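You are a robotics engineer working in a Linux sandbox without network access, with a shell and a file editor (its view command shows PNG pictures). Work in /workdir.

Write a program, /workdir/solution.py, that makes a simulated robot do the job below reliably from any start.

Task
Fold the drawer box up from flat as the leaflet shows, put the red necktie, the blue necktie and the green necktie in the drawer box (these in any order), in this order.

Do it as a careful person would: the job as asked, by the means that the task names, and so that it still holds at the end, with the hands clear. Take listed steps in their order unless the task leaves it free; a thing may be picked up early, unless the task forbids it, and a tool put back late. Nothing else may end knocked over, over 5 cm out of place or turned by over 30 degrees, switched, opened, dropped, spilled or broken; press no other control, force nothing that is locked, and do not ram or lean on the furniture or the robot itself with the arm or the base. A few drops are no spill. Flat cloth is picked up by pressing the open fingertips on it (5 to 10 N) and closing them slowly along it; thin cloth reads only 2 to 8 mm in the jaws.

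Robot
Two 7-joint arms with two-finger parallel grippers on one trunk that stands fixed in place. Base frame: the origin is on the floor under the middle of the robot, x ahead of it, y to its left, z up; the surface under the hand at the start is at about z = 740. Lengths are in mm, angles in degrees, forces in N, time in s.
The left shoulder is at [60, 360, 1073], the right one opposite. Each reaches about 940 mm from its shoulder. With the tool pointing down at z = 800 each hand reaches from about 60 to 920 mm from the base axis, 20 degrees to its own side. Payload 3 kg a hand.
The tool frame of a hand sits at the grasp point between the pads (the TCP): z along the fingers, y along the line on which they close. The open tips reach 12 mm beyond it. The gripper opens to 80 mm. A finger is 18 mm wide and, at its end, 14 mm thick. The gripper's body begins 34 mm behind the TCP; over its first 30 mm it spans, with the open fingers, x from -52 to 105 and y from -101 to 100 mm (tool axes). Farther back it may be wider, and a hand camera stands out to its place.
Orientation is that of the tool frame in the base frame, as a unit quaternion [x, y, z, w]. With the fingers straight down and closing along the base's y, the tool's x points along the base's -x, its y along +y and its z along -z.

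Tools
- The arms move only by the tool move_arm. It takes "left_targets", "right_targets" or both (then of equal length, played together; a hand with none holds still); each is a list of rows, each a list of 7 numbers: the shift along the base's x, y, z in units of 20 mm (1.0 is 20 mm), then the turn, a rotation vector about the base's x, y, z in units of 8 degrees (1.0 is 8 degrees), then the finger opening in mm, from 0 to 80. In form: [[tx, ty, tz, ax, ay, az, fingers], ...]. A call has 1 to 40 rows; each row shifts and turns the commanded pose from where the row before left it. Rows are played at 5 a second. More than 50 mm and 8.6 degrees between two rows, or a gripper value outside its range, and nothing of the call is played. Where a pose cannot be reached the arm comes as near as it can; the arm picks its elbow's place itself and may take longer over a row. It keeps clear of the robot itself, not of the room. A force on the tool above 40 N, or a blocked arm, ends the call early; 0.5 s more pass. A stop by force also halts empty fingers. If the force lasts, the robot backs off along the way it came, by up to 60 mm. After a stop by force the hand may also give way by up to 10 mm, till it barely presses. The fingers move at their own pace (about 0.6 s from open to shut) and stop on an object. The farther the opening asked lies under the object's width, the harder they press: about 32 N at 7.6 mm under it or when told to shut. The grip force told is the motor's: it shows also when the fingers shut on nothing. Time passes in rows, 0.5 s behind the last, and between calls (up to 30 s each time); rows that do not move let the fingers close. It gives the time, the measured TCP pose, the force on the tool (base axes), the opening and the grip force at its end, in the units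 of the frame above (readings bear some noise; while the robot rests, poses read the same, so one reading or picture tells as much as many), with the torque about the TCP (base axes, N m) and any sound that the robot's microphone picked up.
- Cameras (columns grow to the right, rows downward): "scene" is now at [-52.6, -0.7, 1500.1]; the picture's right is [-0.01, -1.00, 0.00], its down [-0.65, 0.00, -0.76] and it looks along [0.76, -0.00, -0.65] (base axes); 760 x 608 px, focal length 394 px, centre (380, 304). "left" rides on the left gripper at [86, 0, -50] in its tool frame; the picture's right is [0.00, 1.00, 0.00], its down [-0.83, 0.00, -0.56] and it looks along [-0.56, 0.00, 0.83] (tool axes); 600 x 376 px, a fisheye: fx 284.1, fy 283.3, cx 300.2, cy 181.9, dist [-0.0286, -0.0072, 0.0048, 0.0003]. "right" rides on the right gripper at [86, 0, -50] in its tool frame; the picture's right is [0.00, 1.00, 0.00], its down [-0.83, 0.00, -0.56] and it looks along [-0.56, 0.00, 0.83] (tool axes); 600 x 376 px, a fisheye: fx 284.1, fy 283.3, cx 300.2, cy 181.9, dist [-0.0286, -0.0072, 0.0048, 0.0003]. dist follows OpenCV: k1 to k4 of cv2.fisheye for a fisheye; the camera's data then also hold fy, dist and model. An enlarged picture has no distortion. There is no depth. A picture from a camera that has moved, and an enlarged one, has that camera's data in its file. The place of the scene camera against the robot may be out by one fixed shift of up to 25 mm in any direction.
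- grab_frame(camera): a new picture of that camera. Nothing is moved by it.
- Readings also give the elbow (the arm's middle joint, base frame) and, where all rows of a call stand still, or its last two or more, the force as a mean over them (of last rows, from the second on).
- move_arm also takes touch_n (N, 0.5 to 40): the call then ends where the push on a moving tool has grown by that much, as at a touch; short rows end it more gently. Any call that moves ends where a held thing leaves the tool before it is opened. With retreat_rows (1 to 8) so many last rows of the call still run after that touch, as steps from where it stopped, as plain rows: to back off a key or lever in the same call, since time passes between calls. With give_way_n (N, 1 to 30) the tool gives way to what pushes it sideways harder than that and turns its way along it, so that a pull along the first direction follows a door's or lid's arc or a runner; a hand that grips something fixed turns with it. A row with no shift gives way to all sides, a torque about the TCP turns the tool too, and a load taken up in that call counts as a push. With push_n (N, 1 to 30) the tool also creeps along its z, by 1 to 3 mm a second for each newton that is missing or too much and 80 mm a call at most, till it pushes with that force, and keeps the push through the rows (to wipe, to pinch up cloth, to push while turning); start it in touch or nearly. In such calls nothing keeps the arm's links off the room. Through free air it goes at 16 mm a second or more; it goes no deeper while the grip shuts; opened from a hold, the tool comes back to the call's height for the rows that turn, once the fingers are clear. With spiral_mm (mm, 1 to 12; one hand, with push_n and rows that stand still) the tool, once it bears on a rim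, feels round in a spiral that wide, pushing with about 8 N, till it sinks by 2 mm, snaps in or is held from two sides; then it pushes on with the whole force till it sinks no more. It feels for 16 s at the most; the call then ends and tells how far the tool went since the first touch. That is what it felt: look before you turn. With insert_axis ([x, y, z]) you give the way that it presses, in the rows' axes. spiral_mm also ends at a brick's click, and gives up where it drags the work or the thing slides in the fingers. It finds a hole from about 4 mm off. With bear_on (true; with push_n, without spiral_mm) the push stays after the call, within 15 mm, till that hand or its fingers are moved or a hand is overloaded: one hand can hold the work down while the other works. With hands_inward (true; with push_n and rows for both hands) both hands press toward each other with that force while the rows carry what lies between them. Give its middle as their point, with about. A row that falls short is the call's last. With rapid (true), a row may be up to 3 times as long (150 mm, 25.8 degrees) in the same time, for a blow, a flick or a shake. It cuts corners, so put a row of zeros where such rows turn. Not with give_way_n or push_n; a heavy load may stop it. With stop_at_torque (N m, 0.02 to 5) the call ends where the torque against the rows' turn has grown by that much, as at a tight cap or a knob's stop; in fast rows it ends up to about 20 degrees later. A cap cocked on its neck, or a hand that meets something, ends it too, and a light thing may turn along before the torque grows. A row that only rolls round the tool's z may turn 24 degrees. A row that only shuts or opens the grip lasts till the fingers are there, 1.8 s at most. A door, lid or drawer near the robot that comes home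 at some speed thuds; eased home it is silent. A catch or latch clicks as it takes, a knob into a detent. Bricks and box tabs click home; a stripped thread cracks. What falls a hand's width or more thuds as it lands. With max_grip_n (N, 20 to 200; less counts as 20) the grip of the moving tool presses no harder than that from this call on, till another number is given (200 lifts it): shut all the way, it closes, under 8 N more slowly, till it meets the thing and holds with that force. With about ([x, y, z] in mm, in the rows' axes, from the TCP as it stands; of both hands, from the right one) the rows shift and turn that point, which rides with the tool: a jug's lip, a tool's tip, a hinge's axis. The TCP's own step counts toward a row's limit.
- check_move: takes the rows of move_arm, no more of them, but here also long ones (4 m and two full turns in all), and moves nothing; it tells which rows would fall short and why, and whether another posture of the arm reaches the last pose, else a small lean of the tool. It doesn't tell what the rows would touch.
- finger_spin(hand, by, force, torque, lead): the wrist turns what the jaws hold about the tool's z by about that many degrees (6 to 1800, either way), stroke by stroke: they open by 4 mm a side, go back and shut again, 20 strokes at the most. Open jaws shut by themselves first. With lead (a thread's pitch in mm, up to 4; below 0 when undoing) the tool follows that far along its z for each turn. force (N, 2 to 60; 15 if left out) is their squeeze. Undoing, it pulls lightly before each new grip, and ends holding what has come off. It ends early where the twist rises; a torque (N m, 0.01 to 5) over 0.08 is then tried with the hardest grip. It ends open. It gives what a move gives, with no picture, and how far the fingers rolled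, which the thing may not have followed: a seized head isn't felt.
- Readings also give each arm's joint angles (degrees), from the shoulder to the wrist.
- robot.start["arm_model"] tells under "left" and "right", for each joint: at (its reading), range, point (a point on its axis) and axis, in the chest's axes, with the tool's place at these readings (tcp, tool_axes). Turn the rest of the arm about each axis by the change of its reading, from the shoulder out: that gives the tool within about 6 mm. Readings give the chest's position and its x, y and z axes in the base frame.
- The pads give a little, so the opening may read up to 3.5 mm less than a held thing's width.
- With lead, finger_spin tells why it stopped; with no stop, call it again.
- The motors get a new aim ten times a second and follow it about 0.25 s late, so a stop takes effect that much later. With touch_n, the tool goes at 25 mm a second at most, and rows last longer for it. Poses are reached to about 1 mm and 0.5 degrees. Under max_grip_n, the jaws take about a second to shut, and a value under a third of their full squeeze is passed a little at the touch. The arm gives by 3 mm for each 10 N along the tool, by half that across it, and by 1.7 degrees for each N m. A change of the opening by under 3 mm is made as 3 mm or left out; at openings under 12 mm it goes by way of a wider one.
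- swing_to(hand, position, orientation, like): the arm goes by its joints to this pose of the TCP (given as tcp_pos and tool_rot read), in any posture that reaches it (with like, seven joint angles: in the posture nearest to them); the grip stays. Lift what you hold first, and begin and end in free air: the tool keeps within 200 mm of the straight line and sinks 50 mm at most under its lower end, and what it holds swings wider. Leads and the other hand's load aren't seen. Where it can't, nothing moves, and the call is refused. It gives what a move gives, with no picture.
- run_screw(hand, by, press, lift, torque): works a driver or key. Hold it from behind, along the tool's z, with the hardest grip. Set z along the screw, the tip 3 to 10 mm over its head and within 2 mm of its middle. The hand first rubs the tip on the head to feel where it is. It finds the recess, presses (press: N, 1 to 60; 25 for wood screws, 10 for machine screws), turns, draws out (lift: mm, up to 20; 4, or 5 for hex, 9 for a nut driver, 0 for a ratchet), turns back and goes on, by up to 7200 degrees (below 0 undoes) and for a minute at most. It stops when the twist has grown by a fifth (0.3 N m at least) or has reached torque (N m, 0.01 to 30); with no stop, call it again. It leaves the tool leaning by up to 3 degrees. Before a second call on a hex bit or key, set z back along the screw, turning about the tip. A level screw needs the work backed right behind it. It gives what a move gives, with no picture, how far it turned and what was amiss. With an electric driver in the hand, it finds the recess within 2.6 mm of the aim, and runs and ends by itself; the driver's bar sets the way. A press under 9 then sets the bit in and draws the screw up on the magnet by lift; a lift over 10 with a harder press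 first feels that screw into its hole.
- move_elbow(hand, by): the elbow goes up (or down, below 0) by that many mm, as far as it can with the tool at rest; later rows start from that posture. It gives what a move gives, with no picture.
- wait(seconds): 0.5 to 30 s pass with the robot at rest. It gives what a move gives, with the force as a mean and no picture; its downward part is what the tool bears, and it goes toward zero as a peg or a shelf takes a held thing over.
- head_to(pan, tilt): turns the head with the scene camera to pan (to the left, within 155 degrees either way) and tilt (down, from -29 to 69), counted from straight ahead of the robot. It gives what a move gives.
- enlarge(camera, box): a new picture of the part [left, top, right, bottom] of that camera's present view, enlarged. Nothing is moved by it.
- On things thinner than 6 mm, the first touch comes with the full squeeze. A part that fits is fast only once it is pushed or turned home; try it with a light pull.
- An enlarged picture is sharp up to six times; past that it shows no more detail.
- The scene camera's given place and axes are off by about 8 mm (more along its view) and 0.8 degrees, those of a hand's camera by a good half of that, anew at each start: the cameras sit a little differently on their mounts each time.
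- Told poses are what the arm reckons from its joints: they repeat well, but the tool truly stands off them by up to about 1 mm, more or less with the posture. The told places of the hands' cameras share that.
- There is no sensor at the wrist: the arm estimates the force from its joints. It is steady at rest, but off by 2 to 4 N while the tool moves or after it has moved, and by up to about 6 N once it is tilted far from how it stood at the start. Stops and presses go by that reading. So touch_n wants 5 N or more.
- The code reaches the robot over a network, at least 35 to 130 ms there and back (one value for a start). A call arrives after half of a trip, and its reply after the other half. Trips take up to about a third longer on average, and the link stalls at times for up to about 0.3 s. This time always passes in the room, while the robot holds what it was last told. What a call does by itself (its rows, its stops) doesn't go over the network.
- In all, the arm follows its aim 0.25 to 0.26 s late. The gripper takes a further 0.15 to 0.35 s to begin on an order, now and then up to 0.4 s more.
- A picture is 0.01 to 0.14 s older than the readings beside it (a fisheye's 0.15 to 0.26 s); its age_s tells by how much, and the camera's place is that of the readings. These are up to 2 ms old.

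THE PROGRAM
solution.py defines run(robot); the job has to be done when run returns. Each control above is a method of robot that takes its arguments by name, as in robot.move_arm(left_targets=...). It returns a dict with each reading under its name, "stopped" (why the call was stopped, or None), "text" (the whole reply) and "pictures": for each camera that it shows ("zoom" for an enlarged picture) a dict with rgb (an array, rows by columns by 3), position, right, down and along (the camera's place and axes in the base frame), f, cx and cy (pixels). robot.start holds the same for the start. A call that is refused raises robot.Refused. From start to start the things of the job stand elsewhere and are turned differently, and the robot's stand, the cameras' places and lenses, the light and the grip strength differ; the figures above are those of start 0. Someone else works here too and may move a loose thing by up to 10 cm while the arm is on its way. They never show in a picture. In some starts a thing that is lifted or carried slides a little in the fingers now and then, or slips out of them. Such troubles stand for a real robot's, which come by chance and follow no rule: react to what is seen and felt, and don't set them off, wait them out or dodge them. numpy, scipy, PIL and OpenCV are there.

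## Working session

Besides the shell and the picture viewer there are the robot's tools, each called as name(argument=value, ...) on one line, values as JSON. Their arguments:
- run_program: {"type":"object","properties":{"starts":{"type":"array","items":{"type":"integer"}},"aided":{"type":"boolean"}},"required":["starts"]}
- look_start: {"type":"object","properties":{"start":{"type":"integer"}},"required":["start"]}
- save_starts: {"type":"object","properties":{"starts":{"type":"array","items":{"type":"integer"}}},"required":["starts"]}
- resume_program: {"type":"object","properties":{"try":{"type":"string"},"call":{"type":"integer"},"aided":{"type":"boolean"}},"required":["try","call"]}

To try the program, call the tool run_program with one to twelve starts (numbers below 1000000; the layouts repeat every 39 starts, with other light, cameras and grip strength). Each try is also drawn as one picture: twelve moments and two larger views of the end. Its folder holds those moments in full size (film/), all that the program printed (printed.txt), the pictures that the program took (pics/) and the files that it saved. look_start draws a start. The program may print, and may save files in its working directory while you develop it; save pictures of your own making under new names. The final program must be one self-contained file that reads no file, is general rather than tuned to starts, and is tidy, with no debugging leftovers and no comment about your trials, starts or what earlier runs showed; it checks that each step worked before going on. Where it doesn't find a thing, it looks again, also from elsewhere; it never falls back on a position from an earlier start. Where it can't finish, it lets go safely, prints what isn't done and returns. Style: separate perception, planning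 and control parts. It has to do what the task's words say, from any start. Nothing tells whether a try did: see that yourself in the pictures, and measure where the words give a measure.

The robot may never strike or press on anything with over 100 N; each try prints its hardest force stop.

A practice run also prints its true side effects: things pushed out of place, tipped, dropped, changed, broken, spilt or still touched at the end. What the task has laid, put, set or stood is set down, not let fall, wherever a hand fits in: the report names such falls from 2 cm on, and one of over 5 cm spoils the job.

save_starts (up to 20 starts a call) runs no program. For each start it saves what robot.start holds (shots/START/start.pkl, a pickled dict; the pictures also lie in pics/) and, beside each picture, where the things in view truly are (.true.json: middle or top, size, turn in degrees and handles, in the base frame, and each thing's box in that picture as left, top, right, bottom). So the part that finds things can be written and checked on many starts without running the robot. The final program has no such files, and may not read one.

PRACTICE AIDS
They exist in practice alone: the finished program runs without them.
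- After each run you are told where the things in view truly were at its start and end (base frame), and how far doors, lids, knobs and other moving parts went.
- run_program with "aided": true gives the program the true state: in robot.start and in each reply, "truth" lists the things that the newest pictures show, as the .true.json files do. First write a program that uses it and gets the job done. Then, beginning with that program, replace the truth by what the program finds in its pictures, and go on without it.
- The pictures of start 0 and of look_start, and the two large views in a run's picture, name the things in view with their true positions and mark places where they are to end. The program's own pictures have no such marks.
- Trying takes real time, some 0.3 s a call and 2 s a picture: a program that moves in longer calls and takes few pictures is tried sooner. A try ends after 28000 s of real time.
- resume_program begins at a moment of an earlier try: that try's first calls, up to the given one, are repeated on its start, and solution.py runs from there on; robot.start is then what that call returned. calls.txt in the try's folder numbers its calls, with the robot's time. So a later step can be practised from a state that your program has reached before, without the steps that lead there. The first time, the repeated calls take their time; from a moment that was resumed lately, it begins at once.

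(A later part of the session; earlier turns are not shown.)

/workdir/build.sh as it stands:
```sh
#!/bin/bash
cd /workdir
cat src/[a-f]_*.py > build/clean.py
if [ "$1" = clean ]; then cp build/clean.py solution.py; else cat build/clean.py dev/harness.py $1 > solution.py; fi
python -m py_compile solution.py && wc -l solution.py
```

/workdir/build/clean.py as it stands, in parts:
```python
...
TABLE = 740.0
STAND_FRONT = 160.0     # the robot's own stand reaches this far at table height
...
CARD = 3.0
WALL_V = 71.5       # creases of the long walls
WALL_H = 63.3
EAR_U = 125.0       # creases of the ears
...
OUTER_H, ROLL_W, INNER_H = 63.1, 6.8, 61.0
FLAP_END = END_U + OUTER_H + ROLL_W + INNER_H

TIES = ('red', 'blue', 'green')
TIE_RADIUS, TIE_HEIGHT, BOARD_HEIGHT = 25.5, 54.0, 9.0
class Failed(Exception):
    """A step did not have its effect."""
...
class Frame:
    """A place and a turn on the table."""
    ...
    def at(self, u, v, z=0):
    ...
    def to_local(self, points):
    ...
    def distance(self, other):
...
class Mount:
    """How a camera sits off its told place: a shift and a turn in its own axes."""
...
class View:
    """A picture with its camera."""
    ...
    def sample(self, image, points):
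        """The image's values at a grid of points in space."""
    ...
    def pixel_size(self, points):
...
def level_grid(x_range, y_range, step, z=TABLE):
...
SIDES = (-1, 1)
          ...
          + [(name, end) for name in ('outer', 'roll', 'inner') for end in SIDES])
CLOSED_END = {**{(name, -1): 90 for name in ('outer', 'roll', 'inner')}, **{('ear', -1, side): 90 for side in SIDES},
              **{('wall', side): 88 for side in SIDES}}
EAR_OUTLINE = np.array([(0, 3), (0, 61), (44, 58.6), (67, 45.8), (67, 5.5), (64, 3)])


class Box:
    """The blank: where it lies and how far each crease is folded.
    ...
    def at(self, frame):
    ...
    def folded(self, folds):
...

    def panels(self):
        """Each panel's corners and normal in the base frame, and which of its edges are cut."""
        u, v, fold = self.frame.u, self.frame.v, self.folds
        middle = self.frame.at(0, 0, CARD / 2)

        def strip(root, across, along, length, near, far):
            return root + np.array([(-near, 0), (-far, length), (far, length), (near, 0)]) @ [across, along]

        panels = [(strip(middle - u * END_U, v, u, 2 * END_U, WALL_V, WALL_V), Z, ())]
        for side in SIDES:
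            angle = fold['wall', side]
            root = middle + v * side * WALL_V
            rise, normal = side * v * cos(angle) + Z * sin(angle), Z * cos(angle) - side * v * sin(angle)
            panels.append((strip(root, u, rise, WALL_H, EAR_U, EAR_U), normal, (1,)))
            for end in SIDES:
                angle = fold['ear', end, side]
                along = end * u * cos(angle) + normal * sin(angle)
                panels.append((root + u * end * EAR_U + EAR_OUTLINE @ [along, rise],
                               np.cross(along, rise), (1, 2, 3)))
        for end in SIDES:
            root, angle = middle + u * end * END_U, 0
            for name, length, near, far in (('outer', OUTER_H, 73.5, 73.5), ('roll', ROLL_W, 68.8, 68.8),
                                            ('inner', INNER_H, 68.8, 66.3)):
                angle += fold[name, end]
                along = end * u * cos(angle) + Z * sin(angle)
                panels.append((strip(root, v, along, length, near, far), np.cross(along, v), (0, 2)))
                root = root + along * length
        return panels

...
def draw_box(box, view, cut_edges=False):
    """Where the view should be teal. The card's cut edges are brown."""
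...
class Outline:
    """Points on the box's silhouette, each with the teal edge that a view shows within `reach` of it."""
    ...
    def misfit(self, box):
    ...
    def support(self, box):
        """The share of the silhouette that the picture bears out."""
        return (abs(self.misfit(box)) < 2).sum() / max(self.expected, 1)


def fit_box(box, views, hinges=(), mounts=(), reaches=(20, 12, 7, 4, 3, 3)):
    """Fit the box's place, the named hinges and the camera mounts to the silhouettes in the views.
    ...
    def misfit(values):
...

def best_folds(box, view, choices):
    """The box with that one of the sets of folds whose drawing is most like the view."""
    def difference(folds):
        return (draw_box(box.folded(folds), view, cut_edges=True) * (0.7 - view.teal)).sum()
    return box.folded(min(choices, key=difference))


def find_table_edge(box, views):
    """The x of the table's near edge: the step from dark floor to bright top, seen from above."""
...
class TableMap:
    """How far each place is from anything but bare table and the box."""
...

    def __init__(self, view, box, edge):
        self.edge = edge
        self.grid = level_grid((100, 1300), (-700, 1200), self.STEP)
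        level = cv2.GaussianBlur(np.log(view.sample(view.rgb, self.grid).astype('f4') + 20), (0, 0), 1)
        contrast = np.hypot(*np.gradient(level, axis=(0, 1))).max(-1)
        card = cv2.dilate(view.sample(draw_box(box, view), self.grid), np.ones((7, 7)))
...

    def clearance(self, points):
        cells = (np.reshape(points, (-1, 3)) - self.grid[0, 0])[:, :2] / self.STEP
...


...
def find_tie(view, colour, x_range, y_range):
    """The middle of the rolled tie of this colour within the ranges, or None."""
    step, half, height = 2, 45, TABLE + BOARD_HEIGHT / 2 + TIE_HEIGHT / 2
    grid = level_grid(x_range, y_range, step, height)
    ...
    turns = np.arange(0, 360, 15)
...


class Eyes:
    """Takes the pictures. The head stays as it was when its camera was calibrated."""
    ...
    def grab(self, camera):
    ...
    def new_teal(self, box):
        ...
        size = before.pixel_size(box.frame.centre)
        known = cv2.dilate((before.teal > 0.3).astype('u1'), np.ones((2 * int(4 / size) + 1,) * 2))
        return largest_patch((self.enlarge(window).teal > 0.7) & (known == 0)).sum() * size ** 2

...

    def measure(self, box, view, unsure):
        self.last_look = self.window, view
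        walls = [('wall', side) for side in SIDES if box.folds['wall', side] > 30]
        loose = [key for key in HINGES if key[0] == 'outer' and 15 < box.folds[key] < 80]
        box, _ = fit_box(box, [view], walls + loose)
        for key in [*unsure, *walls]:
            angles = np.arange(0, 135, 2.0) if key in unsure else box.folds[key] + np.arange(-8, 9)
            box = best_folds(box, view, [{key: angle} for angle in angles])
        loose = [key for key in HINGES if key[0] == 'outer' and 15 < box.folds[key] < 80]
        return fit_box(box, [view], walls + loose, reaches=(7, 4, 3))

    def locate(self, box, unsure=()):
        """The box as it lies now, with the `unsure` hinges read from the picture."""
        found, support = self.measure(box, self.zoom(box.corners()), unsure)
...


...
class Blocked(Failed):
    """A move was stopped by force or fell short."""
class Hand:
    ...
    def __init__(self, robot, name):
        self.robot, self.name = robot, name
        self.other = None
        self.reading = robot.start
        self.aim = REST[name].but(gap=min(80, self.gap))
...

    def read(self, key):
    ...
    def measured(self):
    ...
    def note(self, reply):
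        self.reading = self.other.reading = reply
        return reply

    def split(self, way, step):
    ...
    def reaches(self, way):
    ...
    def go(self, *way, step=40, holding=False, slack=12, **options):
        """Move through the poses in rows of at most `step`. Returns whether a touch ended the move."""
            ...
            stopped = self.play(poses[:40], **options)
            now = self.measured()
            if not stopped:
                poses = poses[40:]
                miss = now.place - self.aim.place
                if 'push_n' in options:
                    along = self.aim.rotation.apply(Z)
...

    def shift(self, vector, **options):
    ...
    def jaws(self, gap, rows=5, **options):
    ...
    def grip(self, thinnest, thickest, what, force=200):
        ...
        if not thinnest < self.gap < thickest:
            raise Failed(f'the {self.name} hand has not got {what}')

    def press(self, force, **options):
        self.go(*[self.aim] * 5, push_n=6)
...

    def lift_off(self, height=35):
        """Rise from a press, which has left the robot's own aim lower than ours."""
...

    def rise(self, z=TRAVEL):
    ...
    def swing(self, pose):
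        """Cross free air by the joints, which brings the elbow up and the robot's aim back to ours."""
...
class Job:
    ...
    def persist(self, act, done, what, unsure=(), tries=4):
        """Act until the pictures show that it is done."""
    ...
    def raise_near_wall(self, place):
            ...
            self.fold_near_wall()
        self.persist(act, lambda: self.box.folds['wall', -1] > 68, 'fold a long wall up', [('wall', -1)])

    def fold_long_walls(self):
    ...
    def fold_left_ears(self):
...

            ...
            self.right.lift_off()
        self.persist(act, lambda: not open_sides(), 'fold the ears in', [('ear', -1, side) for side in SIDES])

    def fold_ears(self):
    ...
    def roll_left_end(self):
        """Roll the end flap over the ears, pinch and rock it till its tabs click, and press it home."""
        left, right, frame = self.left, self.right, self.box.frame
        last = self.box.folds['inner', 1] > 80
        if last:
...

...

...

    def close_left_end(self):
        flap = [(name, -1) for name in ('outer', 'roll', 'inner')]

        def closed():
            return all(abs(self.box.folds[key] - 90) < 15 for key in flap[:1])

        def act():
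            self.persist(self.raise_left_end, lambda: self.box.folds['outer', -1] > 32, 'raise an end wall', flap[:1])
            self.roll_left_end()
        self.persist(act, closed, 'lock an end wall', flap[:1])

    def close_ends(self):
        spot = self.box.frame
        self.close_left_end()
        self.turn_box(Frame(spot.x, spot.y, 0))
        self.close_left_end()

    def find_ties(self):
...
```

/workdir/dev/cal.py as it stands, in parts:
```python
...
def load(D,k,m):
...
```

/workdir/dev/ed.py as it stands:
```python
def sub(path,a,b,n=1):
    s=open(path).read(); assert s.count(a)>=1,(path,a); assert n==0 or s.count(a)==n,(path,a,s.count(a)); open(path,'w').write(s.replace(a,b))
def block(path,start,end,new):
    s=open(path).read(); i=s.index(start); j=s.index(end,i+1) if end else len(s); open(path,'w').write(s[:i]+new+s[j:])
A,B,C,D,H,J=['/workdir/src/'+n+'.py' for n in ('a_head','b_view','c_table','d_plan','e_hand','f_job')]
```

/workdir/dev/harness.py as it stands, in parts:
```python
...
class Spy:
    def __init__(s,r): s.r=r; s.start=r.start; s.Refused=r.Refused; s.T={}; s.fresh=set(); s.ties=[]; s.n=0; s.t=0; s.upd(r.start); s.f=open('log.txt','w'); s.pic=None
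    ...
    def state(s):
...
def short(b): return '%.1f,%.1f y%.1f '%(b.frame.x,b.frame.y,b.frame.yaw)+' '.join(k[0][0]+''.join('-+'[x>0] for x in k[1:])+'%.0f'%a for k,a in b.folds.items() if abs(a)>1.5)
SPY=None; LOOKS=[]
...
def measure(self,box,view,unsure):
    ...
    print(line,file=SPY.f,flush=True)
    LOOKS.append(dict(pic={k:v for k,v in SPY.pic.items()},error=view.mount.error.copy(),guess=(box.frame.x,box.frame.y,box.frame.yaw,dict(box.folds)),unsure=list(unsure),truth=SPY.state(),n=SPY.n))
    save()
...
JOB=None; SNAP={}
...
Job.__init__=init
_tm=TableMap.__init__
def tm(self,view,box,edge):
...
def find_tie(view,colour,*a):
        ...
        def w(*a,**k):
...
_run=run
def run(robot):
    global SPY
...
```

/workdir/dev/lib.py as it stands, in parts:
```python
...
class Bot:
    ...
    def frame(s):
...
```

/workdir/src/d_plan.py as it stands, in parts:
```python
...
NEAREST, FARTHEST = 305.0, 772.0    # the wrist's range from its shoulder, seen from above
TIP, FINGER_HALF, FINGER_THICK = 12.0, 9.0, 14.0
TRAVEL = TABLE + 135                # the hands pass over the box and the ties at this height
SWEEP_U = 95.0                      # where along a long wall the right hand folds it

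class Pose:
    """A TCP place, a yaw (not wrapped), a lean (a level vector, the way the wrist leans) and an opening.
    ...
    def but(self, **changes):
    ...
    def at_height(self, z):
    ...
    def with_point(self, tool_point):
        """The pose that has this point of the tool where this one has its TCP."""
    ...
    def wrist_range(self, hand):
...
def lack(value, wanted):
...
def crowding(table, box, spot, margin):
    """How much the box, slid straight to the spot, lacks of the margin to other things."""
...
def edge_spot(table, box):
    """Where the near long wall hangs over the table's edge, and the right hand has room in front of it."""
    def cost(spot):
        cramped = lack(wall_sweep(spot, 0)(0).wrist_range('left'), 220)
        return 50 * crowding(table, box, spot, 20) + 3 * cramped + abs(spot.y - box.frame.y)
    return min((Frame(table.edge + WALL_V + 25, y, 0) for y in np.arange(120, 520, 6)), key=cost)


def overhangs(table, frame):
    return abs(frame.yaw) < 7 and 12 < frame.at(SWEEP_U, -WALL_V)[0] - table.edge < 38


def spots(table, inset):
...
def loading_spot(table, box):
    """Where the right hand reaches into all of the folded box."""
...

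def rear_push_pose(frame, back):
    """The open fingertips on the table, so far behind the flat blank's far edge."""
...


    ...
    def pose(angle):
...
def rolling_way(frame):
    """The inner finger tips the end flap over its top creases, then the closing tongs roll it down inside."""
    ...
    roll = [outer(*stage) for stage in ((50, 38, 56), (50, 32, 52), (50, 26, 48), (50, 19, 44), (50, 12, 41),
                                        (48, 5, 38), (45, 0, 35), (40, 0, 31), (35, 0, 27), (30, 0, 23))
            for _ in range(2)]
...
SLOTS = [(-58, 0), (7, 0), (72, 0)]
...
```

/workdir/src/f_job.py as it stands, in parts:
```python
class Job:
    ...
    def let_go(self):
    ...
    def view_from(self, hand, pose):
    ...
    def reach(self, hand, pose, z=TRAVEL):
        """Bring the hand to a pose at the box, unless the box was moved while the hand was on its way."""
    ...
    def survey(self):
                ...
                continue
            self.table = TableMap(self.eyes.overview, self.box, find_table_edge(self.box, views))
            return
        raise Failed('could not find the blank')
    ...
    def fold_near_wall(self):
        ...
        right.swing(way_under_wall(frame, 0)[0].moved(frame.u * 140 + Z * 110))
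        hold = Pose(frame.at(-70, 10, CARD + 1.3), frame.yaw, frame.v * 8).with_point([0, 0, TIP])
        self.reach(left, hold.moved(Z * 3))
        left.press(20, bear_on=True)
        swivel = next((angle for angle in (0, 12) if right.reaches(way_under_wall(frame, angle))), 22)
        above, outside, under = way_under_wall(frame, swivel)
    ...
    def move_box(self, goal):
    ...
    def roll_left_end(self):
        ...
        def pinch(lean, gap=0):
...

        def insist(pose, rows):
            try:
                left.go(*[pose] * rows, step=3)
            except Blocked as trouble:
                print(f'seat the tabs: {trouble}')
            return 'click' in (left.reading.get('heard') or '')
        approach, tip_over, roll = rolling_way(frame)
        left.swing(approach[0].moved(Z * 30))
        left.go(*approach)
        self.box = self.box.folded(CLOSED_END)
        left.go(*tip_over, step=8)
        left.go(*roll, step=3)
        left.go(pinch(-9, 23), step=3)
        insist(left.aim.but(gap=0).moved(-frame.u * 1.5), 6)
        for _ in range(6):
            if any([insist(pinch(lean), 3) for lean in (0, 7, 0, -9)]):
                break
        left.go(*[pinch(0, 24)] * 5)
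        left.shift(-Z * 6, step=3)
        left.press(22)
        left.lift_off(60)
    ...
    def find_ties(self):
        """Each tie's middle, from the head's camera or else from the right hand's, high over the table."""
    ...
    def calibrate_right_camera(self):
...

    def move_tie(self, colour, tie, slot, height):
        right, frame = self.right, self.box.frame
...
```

View /workdir/view/a.png

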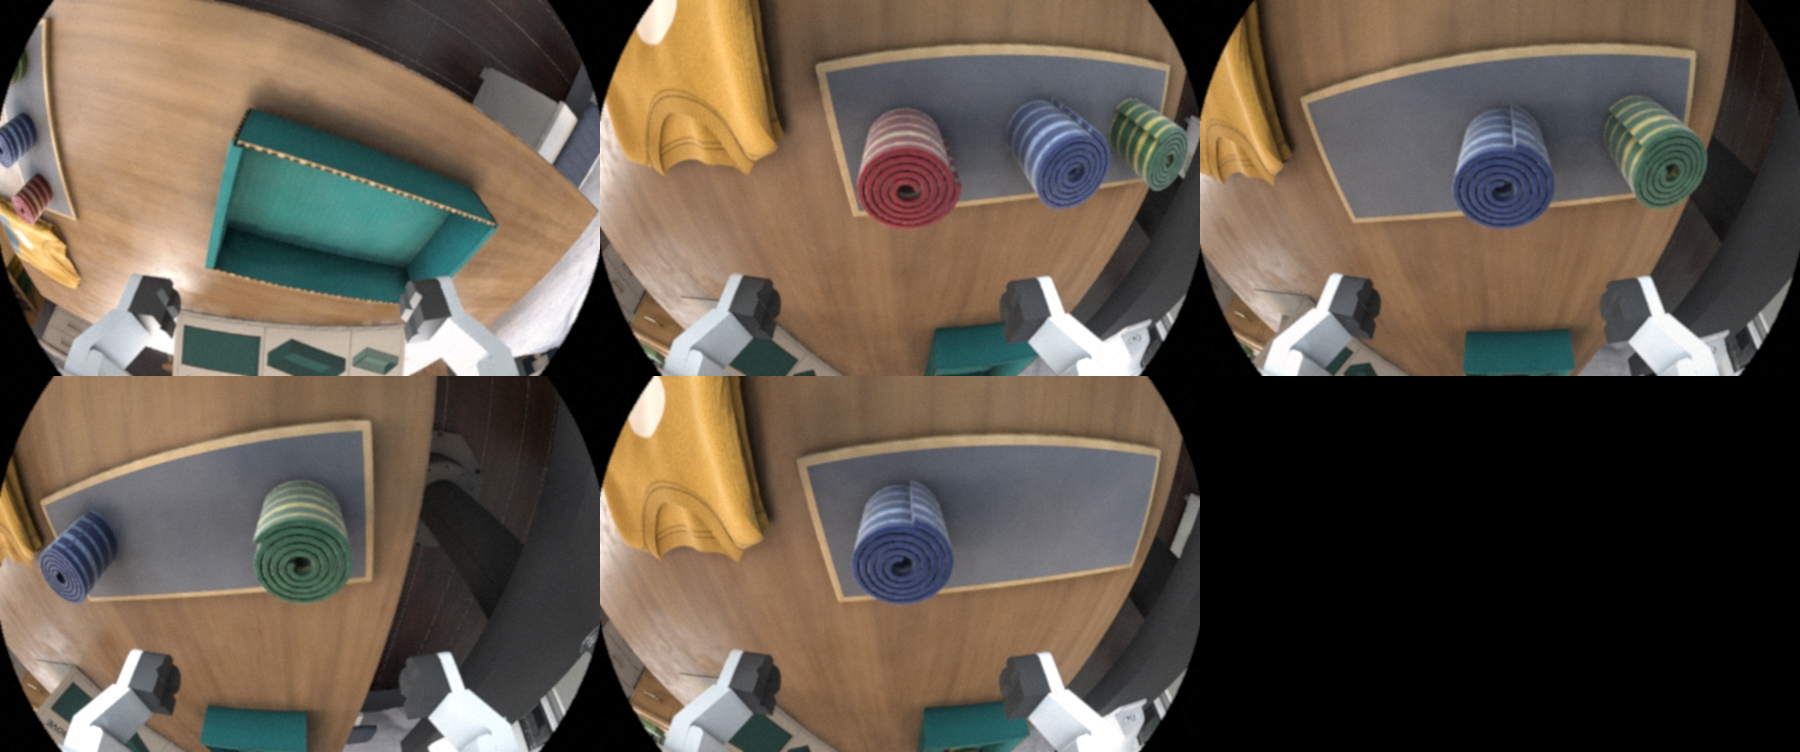

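```bash
cd /workdir && grep "TIE" runs/049_start37/log.txt | tail -18; tail -42 runs/049_start37/calls.txt | head -12 | cut -c1-200; ls runs/049_start37; grep -il "someone\|moved" runs/049_*/*.txt
```

```text
TIE blue scene [ 542.  -232.   771.5] err [ 5.  -2.  -4.5]
TIE green scene [ 450.  -242.   771.5] err [ 4.  -2.  -4.5]
TIE red hand [ 628.  -210.   771.5] err [ 0.   9.  -4.5]
TIE red scene [514.  240.  771.5] err [1.  2.  1.5]
TIE blue scene [ 542.  -232.   771.5] err [ 5.  -2.  -4.5]
TIE green scene [ 450.  -244.   771.5] err [ 4.  -4.  -4.5]
TIE blue hand [ 536.  -224.   771.5] err [-1.   6.  -4.5]
TIE red scene [516.  240.  771.5] err [3.  2.  1.5]
TIE blue scene [ 622.  -232.   771.5] err [ 4.  -2.  -4.5]
TIE green scene [ 450.  -242.   771.5] err [ 4.  -2.  -4.5]
TIE green hand [ 444.  -236.   771.5] err [-2.   4.  -4.5]
TIE red scene [516.  240.  771.5] err [3.  2.  1.5]
TIE blue scene [ 622.  -232.   771.5] err [ 4.  -2.  -4.5]
TIE green scene [512.  178.  771.5] err [-1.   0.   1.5]
TIE blue hand [ 616.  -226.   771.5] err [-2.   4.  -4.5]
TIE red scene [514.  240.  771.5] err [0.  2.  1.5]
TIE blue scene [514.  114.  771.5] err [1.  1.  1.5]
TIE green scene [512.  178.  771.5] err [-1.  -1.   1.5]
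359 761.3 s swing_to
360 761.4 s enlarge
361 761.6 s enlarge
362 763.9 s swing_to
363 765.3 s move_arm
364 765.3 s grab_frame
365 767.3 s move_arm
366 768.4 s wait
367 769.4 s wait
368 771.0 s move_arm
369 772.3 s move_arm
370 773.1 s move_arm
calls.txt
film
film.png
log.txt
looks.pkl
map18.png
map328.png
pics
printed.txt
solution.py
runs/049_start10/log.txt
runs/049_start12/log.txt
runs/049_start16/log.txt
runs/049_start16/printed.txt
runs/049_start23/log.txt
runs/049_start29/log.txt
runs/049_start37/log.txt
```

```bash
cd /workdir && python - <<'E'
exec(open('dev/ed.py').read())
sub(C,"""        known = cv2.dilate((before.teal > 0.3).astype('u1'), np.ones((2 * int(4 / size) + 1,) * 2))
""","""        known = cv2.dilate((before.teal > 0.3) | draw_box(box, before), np.ones((2 * int(4 / size) + 1,) * 2))
""")
block(C,"    def __init__(self, view, box, edge):","    def clearance",'''    def __init__(self, edge):
        self.edge = edge
        self.grid = level_grid((100, 1300), (-700, 1200), self.STEP)
        self.taken = self.grid[..., 0] < STAND_FRONT
        self.room = None

    def add(self, view, box, shadow):
        """Enter the edges that the view shows on the table, apart from the box and its shadow of this width."""
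        level = cv2.GaussianBlur(np.log(view.sample(view.rgb, self.grid).astype('f4') + 20), (0, 0), 1)
        contrast = np.hypot(*np.gradient(level, axis=(0, 1))).max(-1)
        card = cv2.dilate(view.sample(draw_box(box, view), self.grid), np.ones((2 * shadow // self.STEP + 1,) * 2))
        marks = (contrast > 0.05) & (card == 0) & (self.grid[..., 0] > self.edge + 16)
        _, labels, stats, _ = cv2.connectedComponentsWithStats(marks.astype('u1'))
        self.taken |= marks & (stats[labels, cv2.CC_STAT_AREA] > 40)
        self.room = cv2.distanceTransform((~self.taken).astype('u1'), cv2.DIST_L2, 5) * self.STEP

''')
sub(C,"step, half, height = 2, 45, TABLE + BOARD_HEIGHT / 2 + TIE_HEIGHT / 2","step, half, height = 2, 45, TABLE + BOARD_HEIGHT + 0.55 * TIE_HEIGHT")
sub(J,"            self.table = TableMap(self.eyes.overview, self.box, find_table_edge(self.box, views))\n","            self.table = TableMap(find_table_edge(self.box, views))\n            self.table.add(self.eyes.overview, self.box, shadow=12)\n")
block('dev/harness.py',"_tm=TableMap.__init__","_ft=",'''_tm=TableMap.add
def tm(self,view,box,shadow):
    _tm(self,view,box,shadow); print('TABLE edge',self.edge,short(box),'|',SPY.state(),{k:m.error for k,m in JOB.eyes.mounts.items()},file=SPY.f,flush=True)
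    im=view.sample(view.rgb,self.grid).copy(); im[self.room==0]=(255,0,0); cv2.imwrite(f'map{SPY.n}.png',im[::-1,::-1,::-1])
    SNAP.setdefault('taken',self.taken.copy())
TableMap.add=tm
''')
# planning
sub(D,"SWEEP_U = 95.0 ","SWEEP_U = 88.0 ")
block(D,"    def cost(spot):\n        reach = lack(FARTHEST - 10","def rear_push_pose",'''    def cost(spot):
        beyond = lack(FARTHEST, Pose(spot.at(*SLOTS[0]), 0).wrist_range('right'))
        return (50 * crowding(table, box, spot, 22) + 4 * beyond + 100 * lack(40, beyond)
                + spot.distance(box.frame) + 5 * abs(spot.yaw - box.frame.yaw))
    turned = [Frame(spot.x, spot.y, yaw) for yaw in (0, 25) for spot in spots(table, WALL_V + 14)]
    return min([box.frame, *turned], key=cost)


''')
sub(D,"(48, 5, 38), (45, 0, 35), (40, 0, 31), (35, 0, 27), (30, 0, 23))","(48, 5, 38), (45, 0, 35), (38, 0, 32), (33, 0, 29), (30, 0, 26))")
block(D,"SLOTS = ",None,'''SLOTS = [(-48, 0), (16, 0), (80, 0)]


def depth_in_box(frame, point):
    """How far the point lies inside the box's walls; below zero it is outside."""
    u, v, _ = frame.to_local(point)
    return min(EAR_U - abs(u), WALL_V - abs(v))


def spacing(point, others):
    return min([np.inf] + [np.linalg.norm((point - other)[:2]) for other in others])


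def free_slot(frame, ties):
    """The first place in the box that is clear of the ties."""
    places = [frame.at(u, v) for u, v in SLOTS + [(u, v) for v in (0, -18, 18) for u in range(80, -85, -8)]]
    return max(places, key=lambda place: min(2 * TIE_RADIUS + 7, spacing(place, ties)))


def tie_poses(frame, tie, others, height):
    """The right hand's poses at a tie and at a slot. Both lean alike, so that the tie stays upright."""
    def cost(pose):
        fingers = [pose.place + level(pose.yaw + 90) * side * (pose.gap + FINGER_THICK) / 2 for side in SIDES]
        sign = np.sign(depth_in_box(frame, pose.place))
        room = min(min(sign * depth_in_box(frame, finger), spacing(finger, others) - TIE_RADIUS) for finger in fingers)
        wrist = pose.wrist_range('right')
        return (20 * (lack(FARTHEST, wrist) + lack(wrist, NEAREST)) + 5 * lack(room, 20)
                + np.linalg.norm(pose.lean) + abs(pose.yaw - frame.yaw - 90) / 20)

    def best(place, lean, gap):
        return min((Pose(place, yaw, -level(yaw) * lean, gap) for yaw in frame.yaw + np.arange(-15, 166, 15)), key=cost)
    pick, place = [*tie[:2], TABLE + height], free_slot(frame, others) + Z * (height + CARD)
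    return min(([best(pick, lean, 80), best(place, lean, 64)] for lean in range(-8, 15, 2)),
               key=lambda poses: sum(map(cost, poses)))


''')
# hand
sub(H,"        self.other = None\n","        self.other, self.held_width, self.clicks = None, 0, 0\n")
sub(H,"        self.reading = self.other.reading = reply\n","        self.reading = self.other.reading = reply\n        self.clicks += (reply.get('heard') or '').count('click')\n")
sub(H,"""            now = self.measured()
            if not stopped:
""","""            now = self.measured()
            if holding and not stopped and self.gap < self.held_width / 2:
                raise Failed(f'the {self.name} hand lost its hold')
            if not stopped:
""")
sub(H,"has not got {what}')\n","has not got {what}')\n        self.held_width = self.gap\n")
sub(H,"    def lift_off(",'''    def pin(self, force):
        """Press down and stay put, so that the push grows if the work tries to rise."""
        self.go(*[self.aim] * 5, push_n=6)
        self.shift(-Z * (force - 6) * GIVE, step=2)

    def feel_down(self, z):
        """Lower what is held, at most to this height, till it bears. A touch is believed when it repeats."""
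        for _ in range(4):
            start = self.aim.place[2]
            if not self.go(self.aim.at_height(z), step=3, holding=True, touch_n=7) or start - self.aim.place[2] < 3:
                return

    def lift_off(''')
sub(D,"TRAVEL = TABLE","GIVE = 0.3                          # the arm gives by so many mm for each newton\nTRAVEL = TABLE")
# job
sub(J,"""        hold = Pose(frame.at(-70, 10, CARD + 1.3), frame.yaw, frame.v * 8).with_point([0, 0, TIP])
        self.reach(left, hold.moved(Z * 3))
        left.press(20, bear_on=True)
""","""        hold = Pose(frame.at(-62, 2, CARD + 1.8), frame.yaw, frame.v * 11).with_point([0, 0, TIP])
        self.reach(left, hold.moved(Z * 3))
        left.pin(23)
""")
block(J,"        def insist(pose, rows):","        left.go(*[pinch(0, 24)] * 5)",'''        def insist(pose, rows):
            try:
                left.go(*[pose] * rows, step=3)
            except Blocked as trouble:
                print(f'seat the tabs: {trouble}')
        approach, tip_over, roll = rolling_way(frame)
        left.swing(approach[0].moved(Z * 30))
        left.go(*approach)
        left.clicks = 0
        self.box = self.box.folded(CLOSED_END)
        left.go(*tip_over, step=8)
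        left.go(*roll, step=3)
        left.go(*[left.aim.but(gap=23)] * 2, pinch(-9, 23), step=3)
        insist(left.aim.but(gap=0).moved(-frame.u * 1.5), 6)
        for _ in range(6):
            for lean in (0, 7, 0, -9):
                insist(pinch(lean), 3)
            if left.clicks >= 2:
                break
''')
block(J,"    def move_tie(","def run(",'''    def pick_tie(self, colour, tie, others, height):
        """Find the tie with the hand's camera and grip it. Returns the poses at the tie and at its slot."""
        right = self.right
        for _ in range(4):
            pick, _ = tie_poses(self.box.frame, tie, others, height)
            view = self.view_from(right, pick.at_height(TRAVEL))
            seen = find_tie(view, colour, *[(value - 130, value + 130) for value in tie[:2]])
            if seen is None:
                raise Failed('it is not under the hand')
            tie, moved = seen, spacing(seen, [tie])
            if moved < 20:
                break
        pick, place = tie_poses(self.box.frame, tie, others, height)
        if not right.reaches([pick, pick.at_height(TRAVEL), place.at_height(TRAVEL), place.moved(-Z * BOARD_HEIGHT)]):
            raise Failed('the way to the box is out of reach')
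        right.go(pick.at_height(TRAVEL - 10), pick.at_height(TABLE + 90), step=15)
        if right.go(pick, step=5, touch_n=9):
            raise Failed('a finger met something')
        right.grip(2 * TIE_RADIUS - 5, TIE_HEIGHT + 6, 'the tie')
        return pick.but(gap=0), place.but(gap=0)

    def set_tie_down(self, pose):
        """Carry the tie over the walls to the pose and leave it there, if it comes to stand at that height."""
        right, z = self.right, pose.place[2]
        right.go(right.aim.at_height(z + WALL_H + 14), pose.at_height(z + WALL_H + 14), step=30, holding=True)
        right.feel_down(z - BOARD_HEIGHT - 7)
        if right.aim.place[2] > z + 25:
            raise Blocked('the tie met something on its way down')
        right.jaws(right.gap + 12)
        right.rise()

    def load_ties(self):
        self.table.add(self.eyes.grab('scene'), self.box, shadow=60)
        self.move_box(loading_spot(self.table, self.box))
        self.calibrate_right_camera()
        tried, dropped = [], set()
        while True:
            ties = {colour: tie for colour, tie in self.find_ties().items() if tie is not None}
            inside = [colour for colour, tie in ties.items() if depth_in_box(self.box.frame, tie) > 10]
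            waiting = [colour for colour in ties
                       if (colour not in inside or colour in dropped) and tried.count(colour) < 5]
            if not waiting:
                break
            colour = min(waiting, key=lambda colour: (colour not in inside, tried.count(colour), -ties[colour][1]))
            tie = ties.pop(colour)
            try:
                pick, place = self.pick_tie(colour, tie, list(ties.values()), 37 if colour in tried else 48)
                dropped.add(colour)
                try:
                    self.set_tie_down(place)
                except Blocked as trouble:
                    print(f'the {colour} necktie goes back: {trouble}')
                    self.set_tie_down(pick)
                dropped.remove(colour)
            except Failed as trouble:
                print(f'put the {colour} necktie in the box: {trouble}')
                self.let_go()
            tried.append(colour)
        if len(inside) < len(TIES):
            raise Failed('not seen in the box: ' + ', '.join(colour for colour in TIES if colour not in inside))


''')
E
grep -n "LOOK" runs/049_start37/log.txt | sed -n 11,17p | cut -c1-260; grep -h "heard\|click" runs/049_*/log.txt | sed 's/F\[.*|/|/' | cut -c1-170; for s in 37 23 12 29 10; do grep -c "insist" runs/049_start$s/log.txt; done
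```

```text
229:LOOK10 #200 [439] 497.2,198.4 y0.4 w-77 w+77 e--86 e-+86 e+-86 e++86 sup0.93 err 0.2,0.4,0.4 | 497,198,741 y0 t0 bw76? fw76? lbe86 lfe86 rbe86? rfe85?
250:LOOK11 #219 [486] 497.8,198.6 y0.6 w-76 w+76 e--86 e-+86 e+-86 e++86 o-50 sup0.95 err -0.2,0.6,0.6 | 498,198,741 y0 t0 bw75? fw76? lbe86 lfe86 low49 rbe86? rfe85?
285:LOOK12 #252 [546] 498.0,199.8 y0.8 w-89 w+88 e--90 e-+90 e+-86 e++86 o-90 r-90 i-90 sup0.86 err -0.0,0.8,-0.2 | 498,199,741 y1 t0 bw87? fw88? lbe90 lfe90 liw89 low90 lwt90 rbe86? rfe85?
298:LOOK13 #262 [570] 497.0,198.5 y180.0 w-90 w+89 e--90 e-+90 e+-86 e++86 o-90 r-90 i-90 sup0.96 err -1.0,0.5,-0.0 | 498,198,741 y-180 t0 bw87? fw90? lbe90? lfe90? liw89? low90? lwt90? rbe86 rfe85
319:LOOK14 #281 [615] 497.2,197.9 y-0.1 w-92 w+90 e--86 e-+86 e+-90 e++90 o-49 o+90 r+90 i+90 sup0.96 err -0.8,-0.1,-0.1 | 498,198,741 y-180 t0 bw90? fw90? lbe90? lfe90? liw89? low90? lwt90? rbe87 rfe87 row49
341:LOOK15 #301 [654] 498.4,198.2 y-0.2 w-77 w+90 e--90 e-+90 e+-90 e++90 o-49 o+90 r-90 r+90 i-90 i+90 sup0.93 err 0.4,0.2,-0.2 | 498,198,741 y-180 t0 bw90? fw90? lbe90? lfe90? liw89? low90? lwt90? rbe87 rfe87 riw22 row51 rwt56
369:LOOK16 #327 [706] 494.6,198.6 y-0.4 w-89 w+90 e--90 e-+90 e+-90 e++90 o-90 o+90 r-90 r+90 i-90 i+90 sup0.87 err -0.4,0.6,-0.4 | 495,198,741 y-180 t0 bw89? fw90? lbe90? lfe90? liw89? low90? lwt90? rbe90 rfe90 riw89 row90 rwt90
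#201 [453] insist:1123<roll_left_end:1136 l [497.1 324.3 780.2] | 498,199,742 y1 t0 bw88 fw88? lbe90 lfe90 liw100 low90 lwt81 rbe88 rfe88  click, click
#261 [580] insist:1123<roll_left_end:1136 l [498.1 322.8 779.4] | 498,198,742 y-180 t0 bw90 fw90? lbe90 lfe90 liw89 low90 lwt90 rbe90 rfe90 riw100 row90 rwt80  click, cli
#211 [484] insist:1123<roll_left_end:1136 l [599.2 436.7 781.1] | 597,312,741 y0 t0 bw86 fw87? lbe90 lfe90 liw100 low90 lwt80 rbe88 rfe88  click, click
#272 [618] insist:1123<roll_left_end:1136 l [599.5 437.5 780.7] | 598,313,741 y-180 t0 bw90 fw90? lbe90 lfe90 liw89 low90 lwt90 rbe90 rfe90 riw100 row90 rwt81  click, cli
#224 [544] insist:1123<roll_left_end:1136 l [501.2 324.  780.1] | 499,199,742 y0 t0 bw85 fw85? lbe90 lfe90 liw101 low90 lwt80 rbe88 rfe87  click, click
#284 [676] insist:1123<roll_left_end:1136 l [499.2 324.4 780.2] | 497,199,742 y-180 t0 bw90 fw89? lbe90 lfe90 liw89 low90 lwt90 rbe90 rfe90 riw100 row90 rwt80  click, cli
#218 [483] insist:1123<roll_left_end:1136 l [545.1 395.5 781.9] | 547,271,741 y-179 t0 bw87 fw86? lbe89 lfe89 rbe90 rfe90 riw100 row90 rwt80  click, click
#278 [612] insist:1123<roll_left_end:1136 l [547.  396.3 780.8] | 547,272,741 y0 t0 bw89? fw90 lbe90 lfe90 liw101 low90 lwt80 rbe90 rfe90 riw89 row90 rwt90  click, click
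#241 [530] insist:1123<roll_left_end:1136 l [496.7 323.7 779.4] | 498,199,741 y1 t0 bw86? fw88 lbe90 lfe90 liw100 low90 lwt80 rbe88 rfe87  click, click
#316 [689] insist:1123<roll_left_end:1136 l [498.6 323.3 781.1] | 494,198,744 y-180 t2 bw85 fw90? lbe90 lfe90 liw89 low90 lwt90 rbe90 rfe90 riw100 row90 rwt80  click, cli
14
14
22
18
22
```

```bash
cd /workdir && python - <<'E'
exec(open('dev/ed.py').read())
block(B,"CLOSED_END = ","EAR_OUTLINE",'''CLOSED_END = {**{(name, -1): 90 for name in ('outer', 'roll', 'inner')}, **{('ear', -1, side): 90 for side in SIDES},
              **{('wall', side): 89 for side in SIDES}}
OPEN_ENDS = [{('outer', -1): outer, ('roll', -1): roll, ('inner', -1): inner} for outer in range(0, 81, 5)
             for roll, inner in ((0, 0), (30, 10), (55, 22), (65, 45), (75, 65))]
''')
sub(B,"    def panels(self):",'''    def closed(self, end):
        return self.folds['inner', end] == 90

    def loose_walls(self):
        return [('wall', side) for side in SIDES if self.folds['wall', side] > 30 and not any(map(self.closed, SIDES))]

    def loose_hinges(self):
        flaps = [(name, end) for name in ('outer', 'roll', 'inner') for end in SIDES if not self.closed(end)]
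        return self.loose_walls() + [key for key in flaps if self.folds[key] > 15]

    def panels(self):''')
sub(B,"def best_folds(",'''def any_angle(hinge):
    return [{hinge: angle} for angle in range(0, 135, 2)]


def best_folds(''')
block(C,"    def measure(","    def locate",'''    def measure(self, box, view, unsure):
        self.last_look = self.window, view
        box, _ = fit_box(box, [view], box.loose_hinges())
        for choices in unsure:
            box = best_folds(box, view, choices)
        for key in box.loose_walls():
            box = best_folds(box, view, [{key: box.folds[key] + change} for change in range(-12, 9)])
        return fit_box(box, [view], box.loose_hinges(), reaches=(7, 4, 3))

''')
sub(C,'"""The box as it lies now, with the `unsure` hinges read from the picture."""','"""The box as it lies now. `unsure` holds lists of folds; of each, the picture decides on one."""')
sub(J,"'fold a long wall up', [('wall', -1)])","'fold a long wall up',\n                     [any_angle(('wall', -1))])")
sub(J,"'fold the ears in', [('ear', -1, side) for side in SIDES])","'fold the ears in',\n                     [any_angle(('ear', -1, side)) for side in SIDES])")
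sub(J,"last = self.box.folds['inner', 1] > 80","last = self.box.closed(1)")
sub(J,"        left.clicks = 0\n","")
sub(J,"            if left.clicks >= 2:\n","            if left.clicks >= TABS:\n")
sub(A,"FLAP_END = ","TABS = 2            # each end wall locks with so many clicks\nFLAP_END = ")
block(J,"    def close_left_end","    def close_ends",'''    def close_left_end(self):
        """The end is locked if it stays shut, and its tabs have clicked or it has been pressed home twice."""
        shut = []

        def locked():
            return self.box.closed(-1) and (self.left.clicks >= TABS or shut[-1])

        def act():
            shut.append(self.box.closed(-1))
            if not shut[-1]:
                self.left.clicks = 0
            self.persist(self.raise_left_end, lambda: self.box.folds['outer', -1] > 32, 'raise an end wall',
                         [OPEN_ENDS])
            self.roll_left_end()
        self.persist(act, locked, 'lock an end wall', [[CLOSED_END, *OPEN_ENDS]], tries=5)

''')
sub('dev/harness.py',"unsure=list(unsure),","unsure=list(unsure),window=self.window,")
E
./build.sh; cat > dev/t4.py <<'E'
import pickle,sys,glob,time
exec(open('/workdir/build/clean.py').read())
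def short(b): return '%.1f,%.1f y%.1f '%(b.frame.x,b.frame.y,b.frame.yaw)+' '.join(k[0][0]+''.join('-+'[x>0] for x in k[1:])+'%.0f'%a for k,a in b.folds.items() if abs(a)>1.5)
for d in sys.argv[1:]:
    L=pickle.load(open(d+'/looks.pkl','rb'))['looks']
    for i,l in enumerate(L):
        if not l['unsure'] or not (l['unsure'][0]==('outer',-1) or isinstance(l['unsure'][0],list) and ('outer',-1) in l['unsure'][0][0]): continue
        m=Mount(1,1,1); m.error=l['error']; v=View(l['pic'],m); box=Box(Frame(*l['guess'][:3]),l['guess'][3]); e=Eyes(None)
        t=time.time(); b,s=e.measure(box,v,[[CLOSED_END,*OPEN_ENDS]] if box.closed(-1) else [OPEN_ENDS])
        diff=lambda f:(draw_box(b.folded(f), v, cut_edges=True) * (0.7 - v.teal)).sum()*v.pixel_size(b.frame.centre)**2
        print(d[-7:],i,short(b),'sup%.2f'%s,'margin %.0f'%(min(map(diff,OPEN_ENDS))-diff(CLOSED_END)),'|',l['truth'][-38:],round(time.time()-t,1))
E
python dev/t4.py runs/049_start{37,23,12,29,10}
```

```text
1415 solution.py
start37 11 497.8,198.6 y0.6 w-76 w+76 e--86 e-+86 e+-86 e++86 o-50 sup0.95 margin -5250 |  fw76? lbe86 lfe86 low49 rbe86? rfe85? 0.6
start37 12 498.7,199.9 y0.6 w-89 w+89 e--90 e-+90 e+-86 e++86 o-90 r-90 i-90 sup0.74 margin 1094 |  lfe90 liw89 low90 lwt90 rbe86? rfe85? 0.5
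start37 14 497.3,197.8 y-0.1 w-89 w+90 e--86 e-+86 e+-90 e++90 o-49 o+90 r+90 i+90 sup0.96 margin -4069 | liw89? low90? lwt90? rbe87 rfe87 row49 0.5
start37 15 496.6,198.1 y-0.2 w-88 w+88 e--90 e-+90 e+-90 e++90 o-53 o+90 r-54 r+90 i-21 i+90 sup0.85 margin -614 | ? lwt90? rbe87 rfe87 riw22 row51 rwt56 0.5
start37 16 493.8,198.5 y-0.4 w-89 w+89 e--90 e-+90 e+-90 e++90 o-90 o+90 r-90 r+90 i-90 i+90 sup0.86 margin 1033 | ? lwt90? rbe90 rfe90 riw89 row90 rwt90 0.5
start23 10 500.8,199.1 y-0.3 w-66 w+81 e--86 e-+86 e+-86 e++86 o-50 sup0.90 margin -3981 |  fw70? lbe86 lfe86 low50 rbe86? rfe85? 0.6
start23 11 500.6,200.1 y-0.1 w-89 w+89 e--90 e-+90 e+-86 e++86 o-90 r-90 i-90 sup0.76 margin 1081 |  lfe90 liw89 low90 lwt90 rbe86? rfe86? 0.5
start23 13 498.9,198.9 y-0.2 w-90 w+89 e--86 e-+86 e+-90 e++90 o-49 o+90 r+90 i+90 sup0.96 margin -4124 | liw89? low90? lwt90? rbe87 rfe87 row49 0.5
start23 14 498.7,199.4 y-0.6 w-89 w+89 e--90 e-+90 e+-90 e++90 o-90 o+90 r-90 r+90 i-90 i+90 sup0.83 margin 1010 | ? lwt90? rbe90 rfe90 riw89 row90 rwt90 0.5
start12 9 598.6,311.9 y-0.0 w-76 w+77 e--86 e-+86 e+-86 e++86 o-51 sup0.89 margin -5317 | ? fw76 lbe86 lfe86 low50 rbe86? rfe85? 0.6
start12 10 598.8,312.2 y0.3 w-89 w+89 e--90 e-+90 e+-86 e++86 o-90 r-90 i-90 sup0.74 margin 1046 |  lfe90 liw89 low90 lwt90 rbe86? rfe86? 0.5
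start12 12 597.3,312.9 y-0.6 w-89 w+90 e--86 e-+86 e+-90 e++90 o-50 o+90 r+90 i+90 sup0.97 margin -4110 | liw89? low90? lwt90? rbe87 rfe87 row49 0.5
start12 13 598.4,313.1 y-1.0 w-89 w+89 e--90 e-+90 e+-90 e++90 o-90 o+90 r-90 r+90 i-90 i+90 sup0.90 margin 971 | ? lwt90? rbe90 rfe90 riw89 row90 rwt91 0.5
start29 10 547.7,271.1 y1.2 w-75 w+77 e--84 e-+86 e+-86 e++86 o-50 sup0.86 margin -5210 |  fw76? lbe85? lfe85? rbe86 rfe86 row50 0.6
start29 11 548.1,272.0 y1.4 w-89 w+89 e--90 e-+90 e+-86 e++86 o-90 r-90 i-90 sup0.71 margin 1006 | ? lfe86? rbe90 rfe90 riw89 row90 rwt90 0.5
start29 13 547.9,270.9 y0.2 w-89 w+89 e--86 e-+86 e+-90 e++90 o-50 o+90 r+90 i+90 sup0.98 margin -4075 | w49 rbe90? rfe90? riw89? row90? rwt90? 0.5
start29 14 547.2,272.3 y0.5 w-89 w+89 e--90 e-+90 e+-90 e++90 o-90 o+90 r-90 r+90 i-90 i+90 sup0.89 margin 883 | t91 rbe90? rfe90? riw89? row90? rwt90? 0.5
start10 8 498.0,199.3 y0.7 w-77 w+76 e--86 e-+86 e+-86 e++86 o-50 sup0.93 margin -4864 |  fw77? lbe86 lfe86 low50 rbe85? rfe85? 0.6
start10 9 498.6,198.9 y0.9 w-89 w+89 e--90 e-+90 e+-86 e++86 o-90 r-90 i-90 sup0.84 margin 1074 |  lfe90 liw89 low90 lwt90 rbe86? rfe86? 0.5
start10 11 497.9,197.0 y-0.2 w-89 w+90 e--86 e-+86 e+-90 e++90 o-49 o+90 r+90 i+90 sup0.96 margin -3863 | liw89? low90? lwt90? rbe87 rfe87 row49 0.5
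start10 12 497.1,197.6 y-0.2 w-89 w+89 e--90 e-+90 e+-90 e++90 o-90 o+90 r-90 r+90 i-90 i+90 sup0.87 margin 1023 | ? lwt90? rbe90 rfe90 riw89 row90 rwt90 0.5
```

```bash
cd /workdir && cat > dev/ov.py <<'E'
import pickle,sys
exec(open('/workdir/build/clean.py').read())
ims=[]
for a in sys.argv[1:]:
    d,i=a.split(':'); l=pickle.load(open('runs/'+d+'/looks.pkl','rb'))['looks'][int(i)]
    m=Mount(1,1,1); m.error=l['error']; v=View(l['pic'],m); box=Box(Frame(*l['guess'][:3]),l['guess'][3])
    b,s=Eyes(None).measure(box,v,[u for u in l['unsure'] if isinstance(u,list)])
    o=Outline(b,v,4); im=v.rgb[...,::-1].copy()
    cs,_=cv2.findContours(draw_box(b,v),cv2.RETR_LIST,cv2.CHAIN_APPROX_NONE); cv2.drawContours(im,cs,-1,(0,255,255),1)
    for p,e in zip(o.seen,o.misfit(b)): cv2.circle(im,tuple(map(int,p)),2,(0,0,255) if abs(e)>2 else (255,255,255),-1)
    cv2.putText(im,'%s %.2f'%(a,s),(5,20),0,0.6,(255,255,255),2)
    ims.append(cv2.resize(im,(760,int(760*im.shape[0]/im.shape[1]))))
h=max(i.shape[0] for i in ims); ims=[np.pad(i,((0,h-i.shape[0]),(0,0),(0,0))) for i in ims]
if len(ims)%2: ims.append(ims[0]*0)
cv2.imwrite('view/a.png',np.vstack([np.hstack(ims[k:k+2]) for k in range(0,len(ims),2)]))
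E
python dev/ov.py 049_start29:11 049_start12:14
```

```text
(no output)
```

View /workdir/view/a.png

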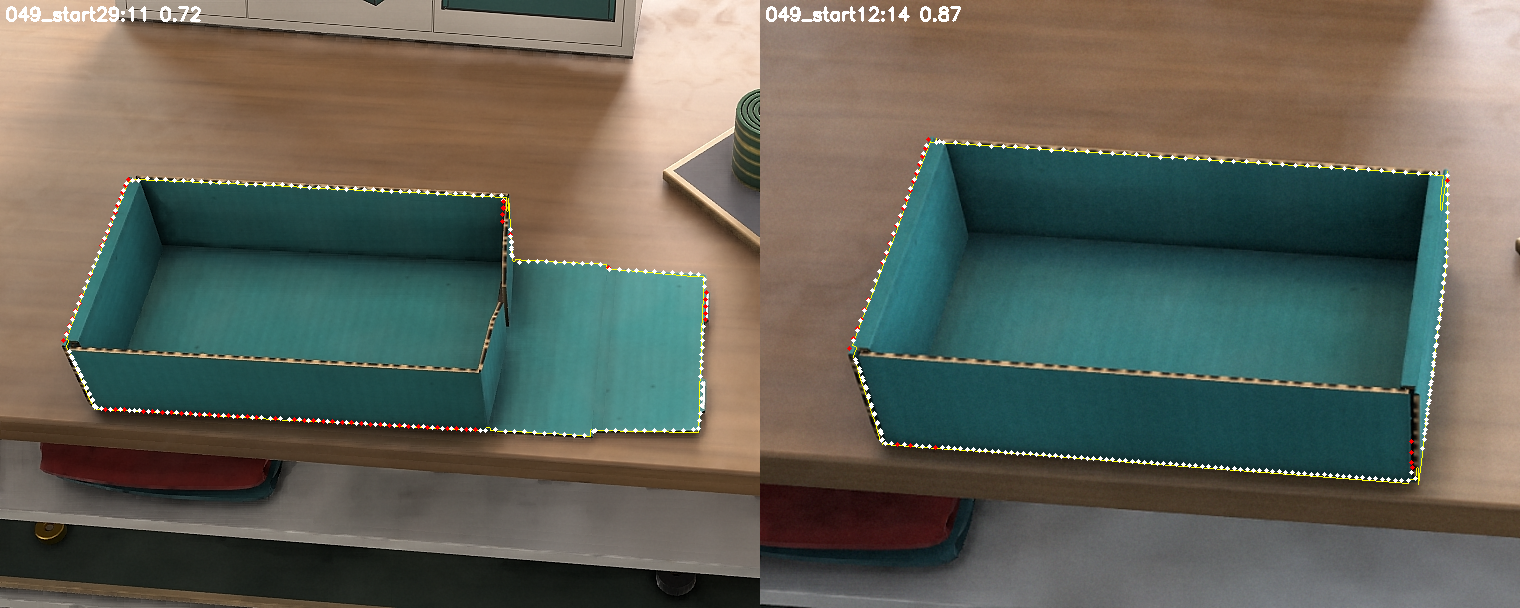

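```bash
cd /workdir && python - <<'E'
exec(open('dev/ed.py').read())
sub(B,"(abs(self.misfit(box)) < 2).sum()","(abs(self.misfit(box)) < 3).sum()")
E
./build.sh; cat > dev/sum.sh <<'E'
#!/bin/bash
# summary of a run number
for d in /workdir/runs/$1_start*; do
python - $d <<'P'
import sys,re,numpy as np
L=open(sys.argv[1]+'/log.txt').read().split('\n')
looks=[l for l in L if l.startswith('LOOK')]
sup=[float(re.search(r'sup([\d.]+)',l)[1]) for l in looks]
err=np.array([list(map(float,m[1].split(','))) for l,s in zip(looks,sup) if s>.6 for m in [re.search(r'err (\S+)',l)] if m] or [[0,0,0]])
ties=[np.hypot(*map(float,m[1].split()[:2])) for l in L if l.startswith('TIE') and 'hand' in l for m in [re.search(r'err \[(.*)\]',l)] if m]
cnt=lambda w:sum(w in l for l in L)
print(sys.argv[1].split('/')[-1],'edge',*[l.split()[2] for l in L if l.startswith('TABLE')][:1],'sup%.2f'%min(sup or [0]),'err',abs(err).max(0),'tie %.0f'%max(ties or [0]),'teal',max([int(l.split()[1]) for l in L if l.startswith('NEWTEAL')] or [0]),
 'slide',cnt('PLAN edge_spot')-1,'wall',[int(x) for l in L if 'lift_off' in l and 'fold_near_wall' in l for x in re.findall(r'[fb]w(\d+)',l)],'rock',cnt('insist'),'refused',cnt('REFUSED'),'short',cnt('short by'),
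 *[' '.join(l.split()[1:4]).replace('_spot','') for l in L if l.startswith(('PLAN work','PLAN load'))],*[l[:40] for l in L if l.startswith('TIE') and 'None' in l[:22]][:2])
P
done
E
chmod +x dev/sum.sh; dev/sum.sh 049
```

```text
1415 solution.py
049_start10 edge 360.0 sup0.84 err [0.4 1.1 0.4] tie 7 teal 0 slide 1 wall [76, 75, 76] rock 22 refused 0 short 0 work 500 200 loading 516 190
049_start12 edge 508.0 sup0.87 err [1.3 0.5 0.6] tie 8 teal 0 slide 2 wall [76, 76, 76] rock 22 refused 0 short 0 work 598 310 loading 594 190
049_start16 edge 360.0 sup0.93 err [1.5 1.2 0.4] tie 0 teal 1277 slide 1 wall [] rock 0 refused 0 short 0
049_start23 edge 358.0 sup0.82 err [1.8 1.1 0.6] tie 4 teal 0 slide 1 wall [70, 69, 70, 80, 69] rock 14 refused 0 short 0 work 498 200 loading 514 190
049_start29 edge 458.0 sup0.86 err [0.7 1.  0.7] tie 7 teal 0 slide 3 wall [75, 75, 76] rock 18 refused 0 short 2 work 548 270 loading 544 290
049_start37 edge 358.0 sup0.86 err [2.  1.  0.6] tie 9 teal 0 slide 2 wall [76, 75, 76] rock 14 refused 0 short 0 work 498 200 loading 514 190
```

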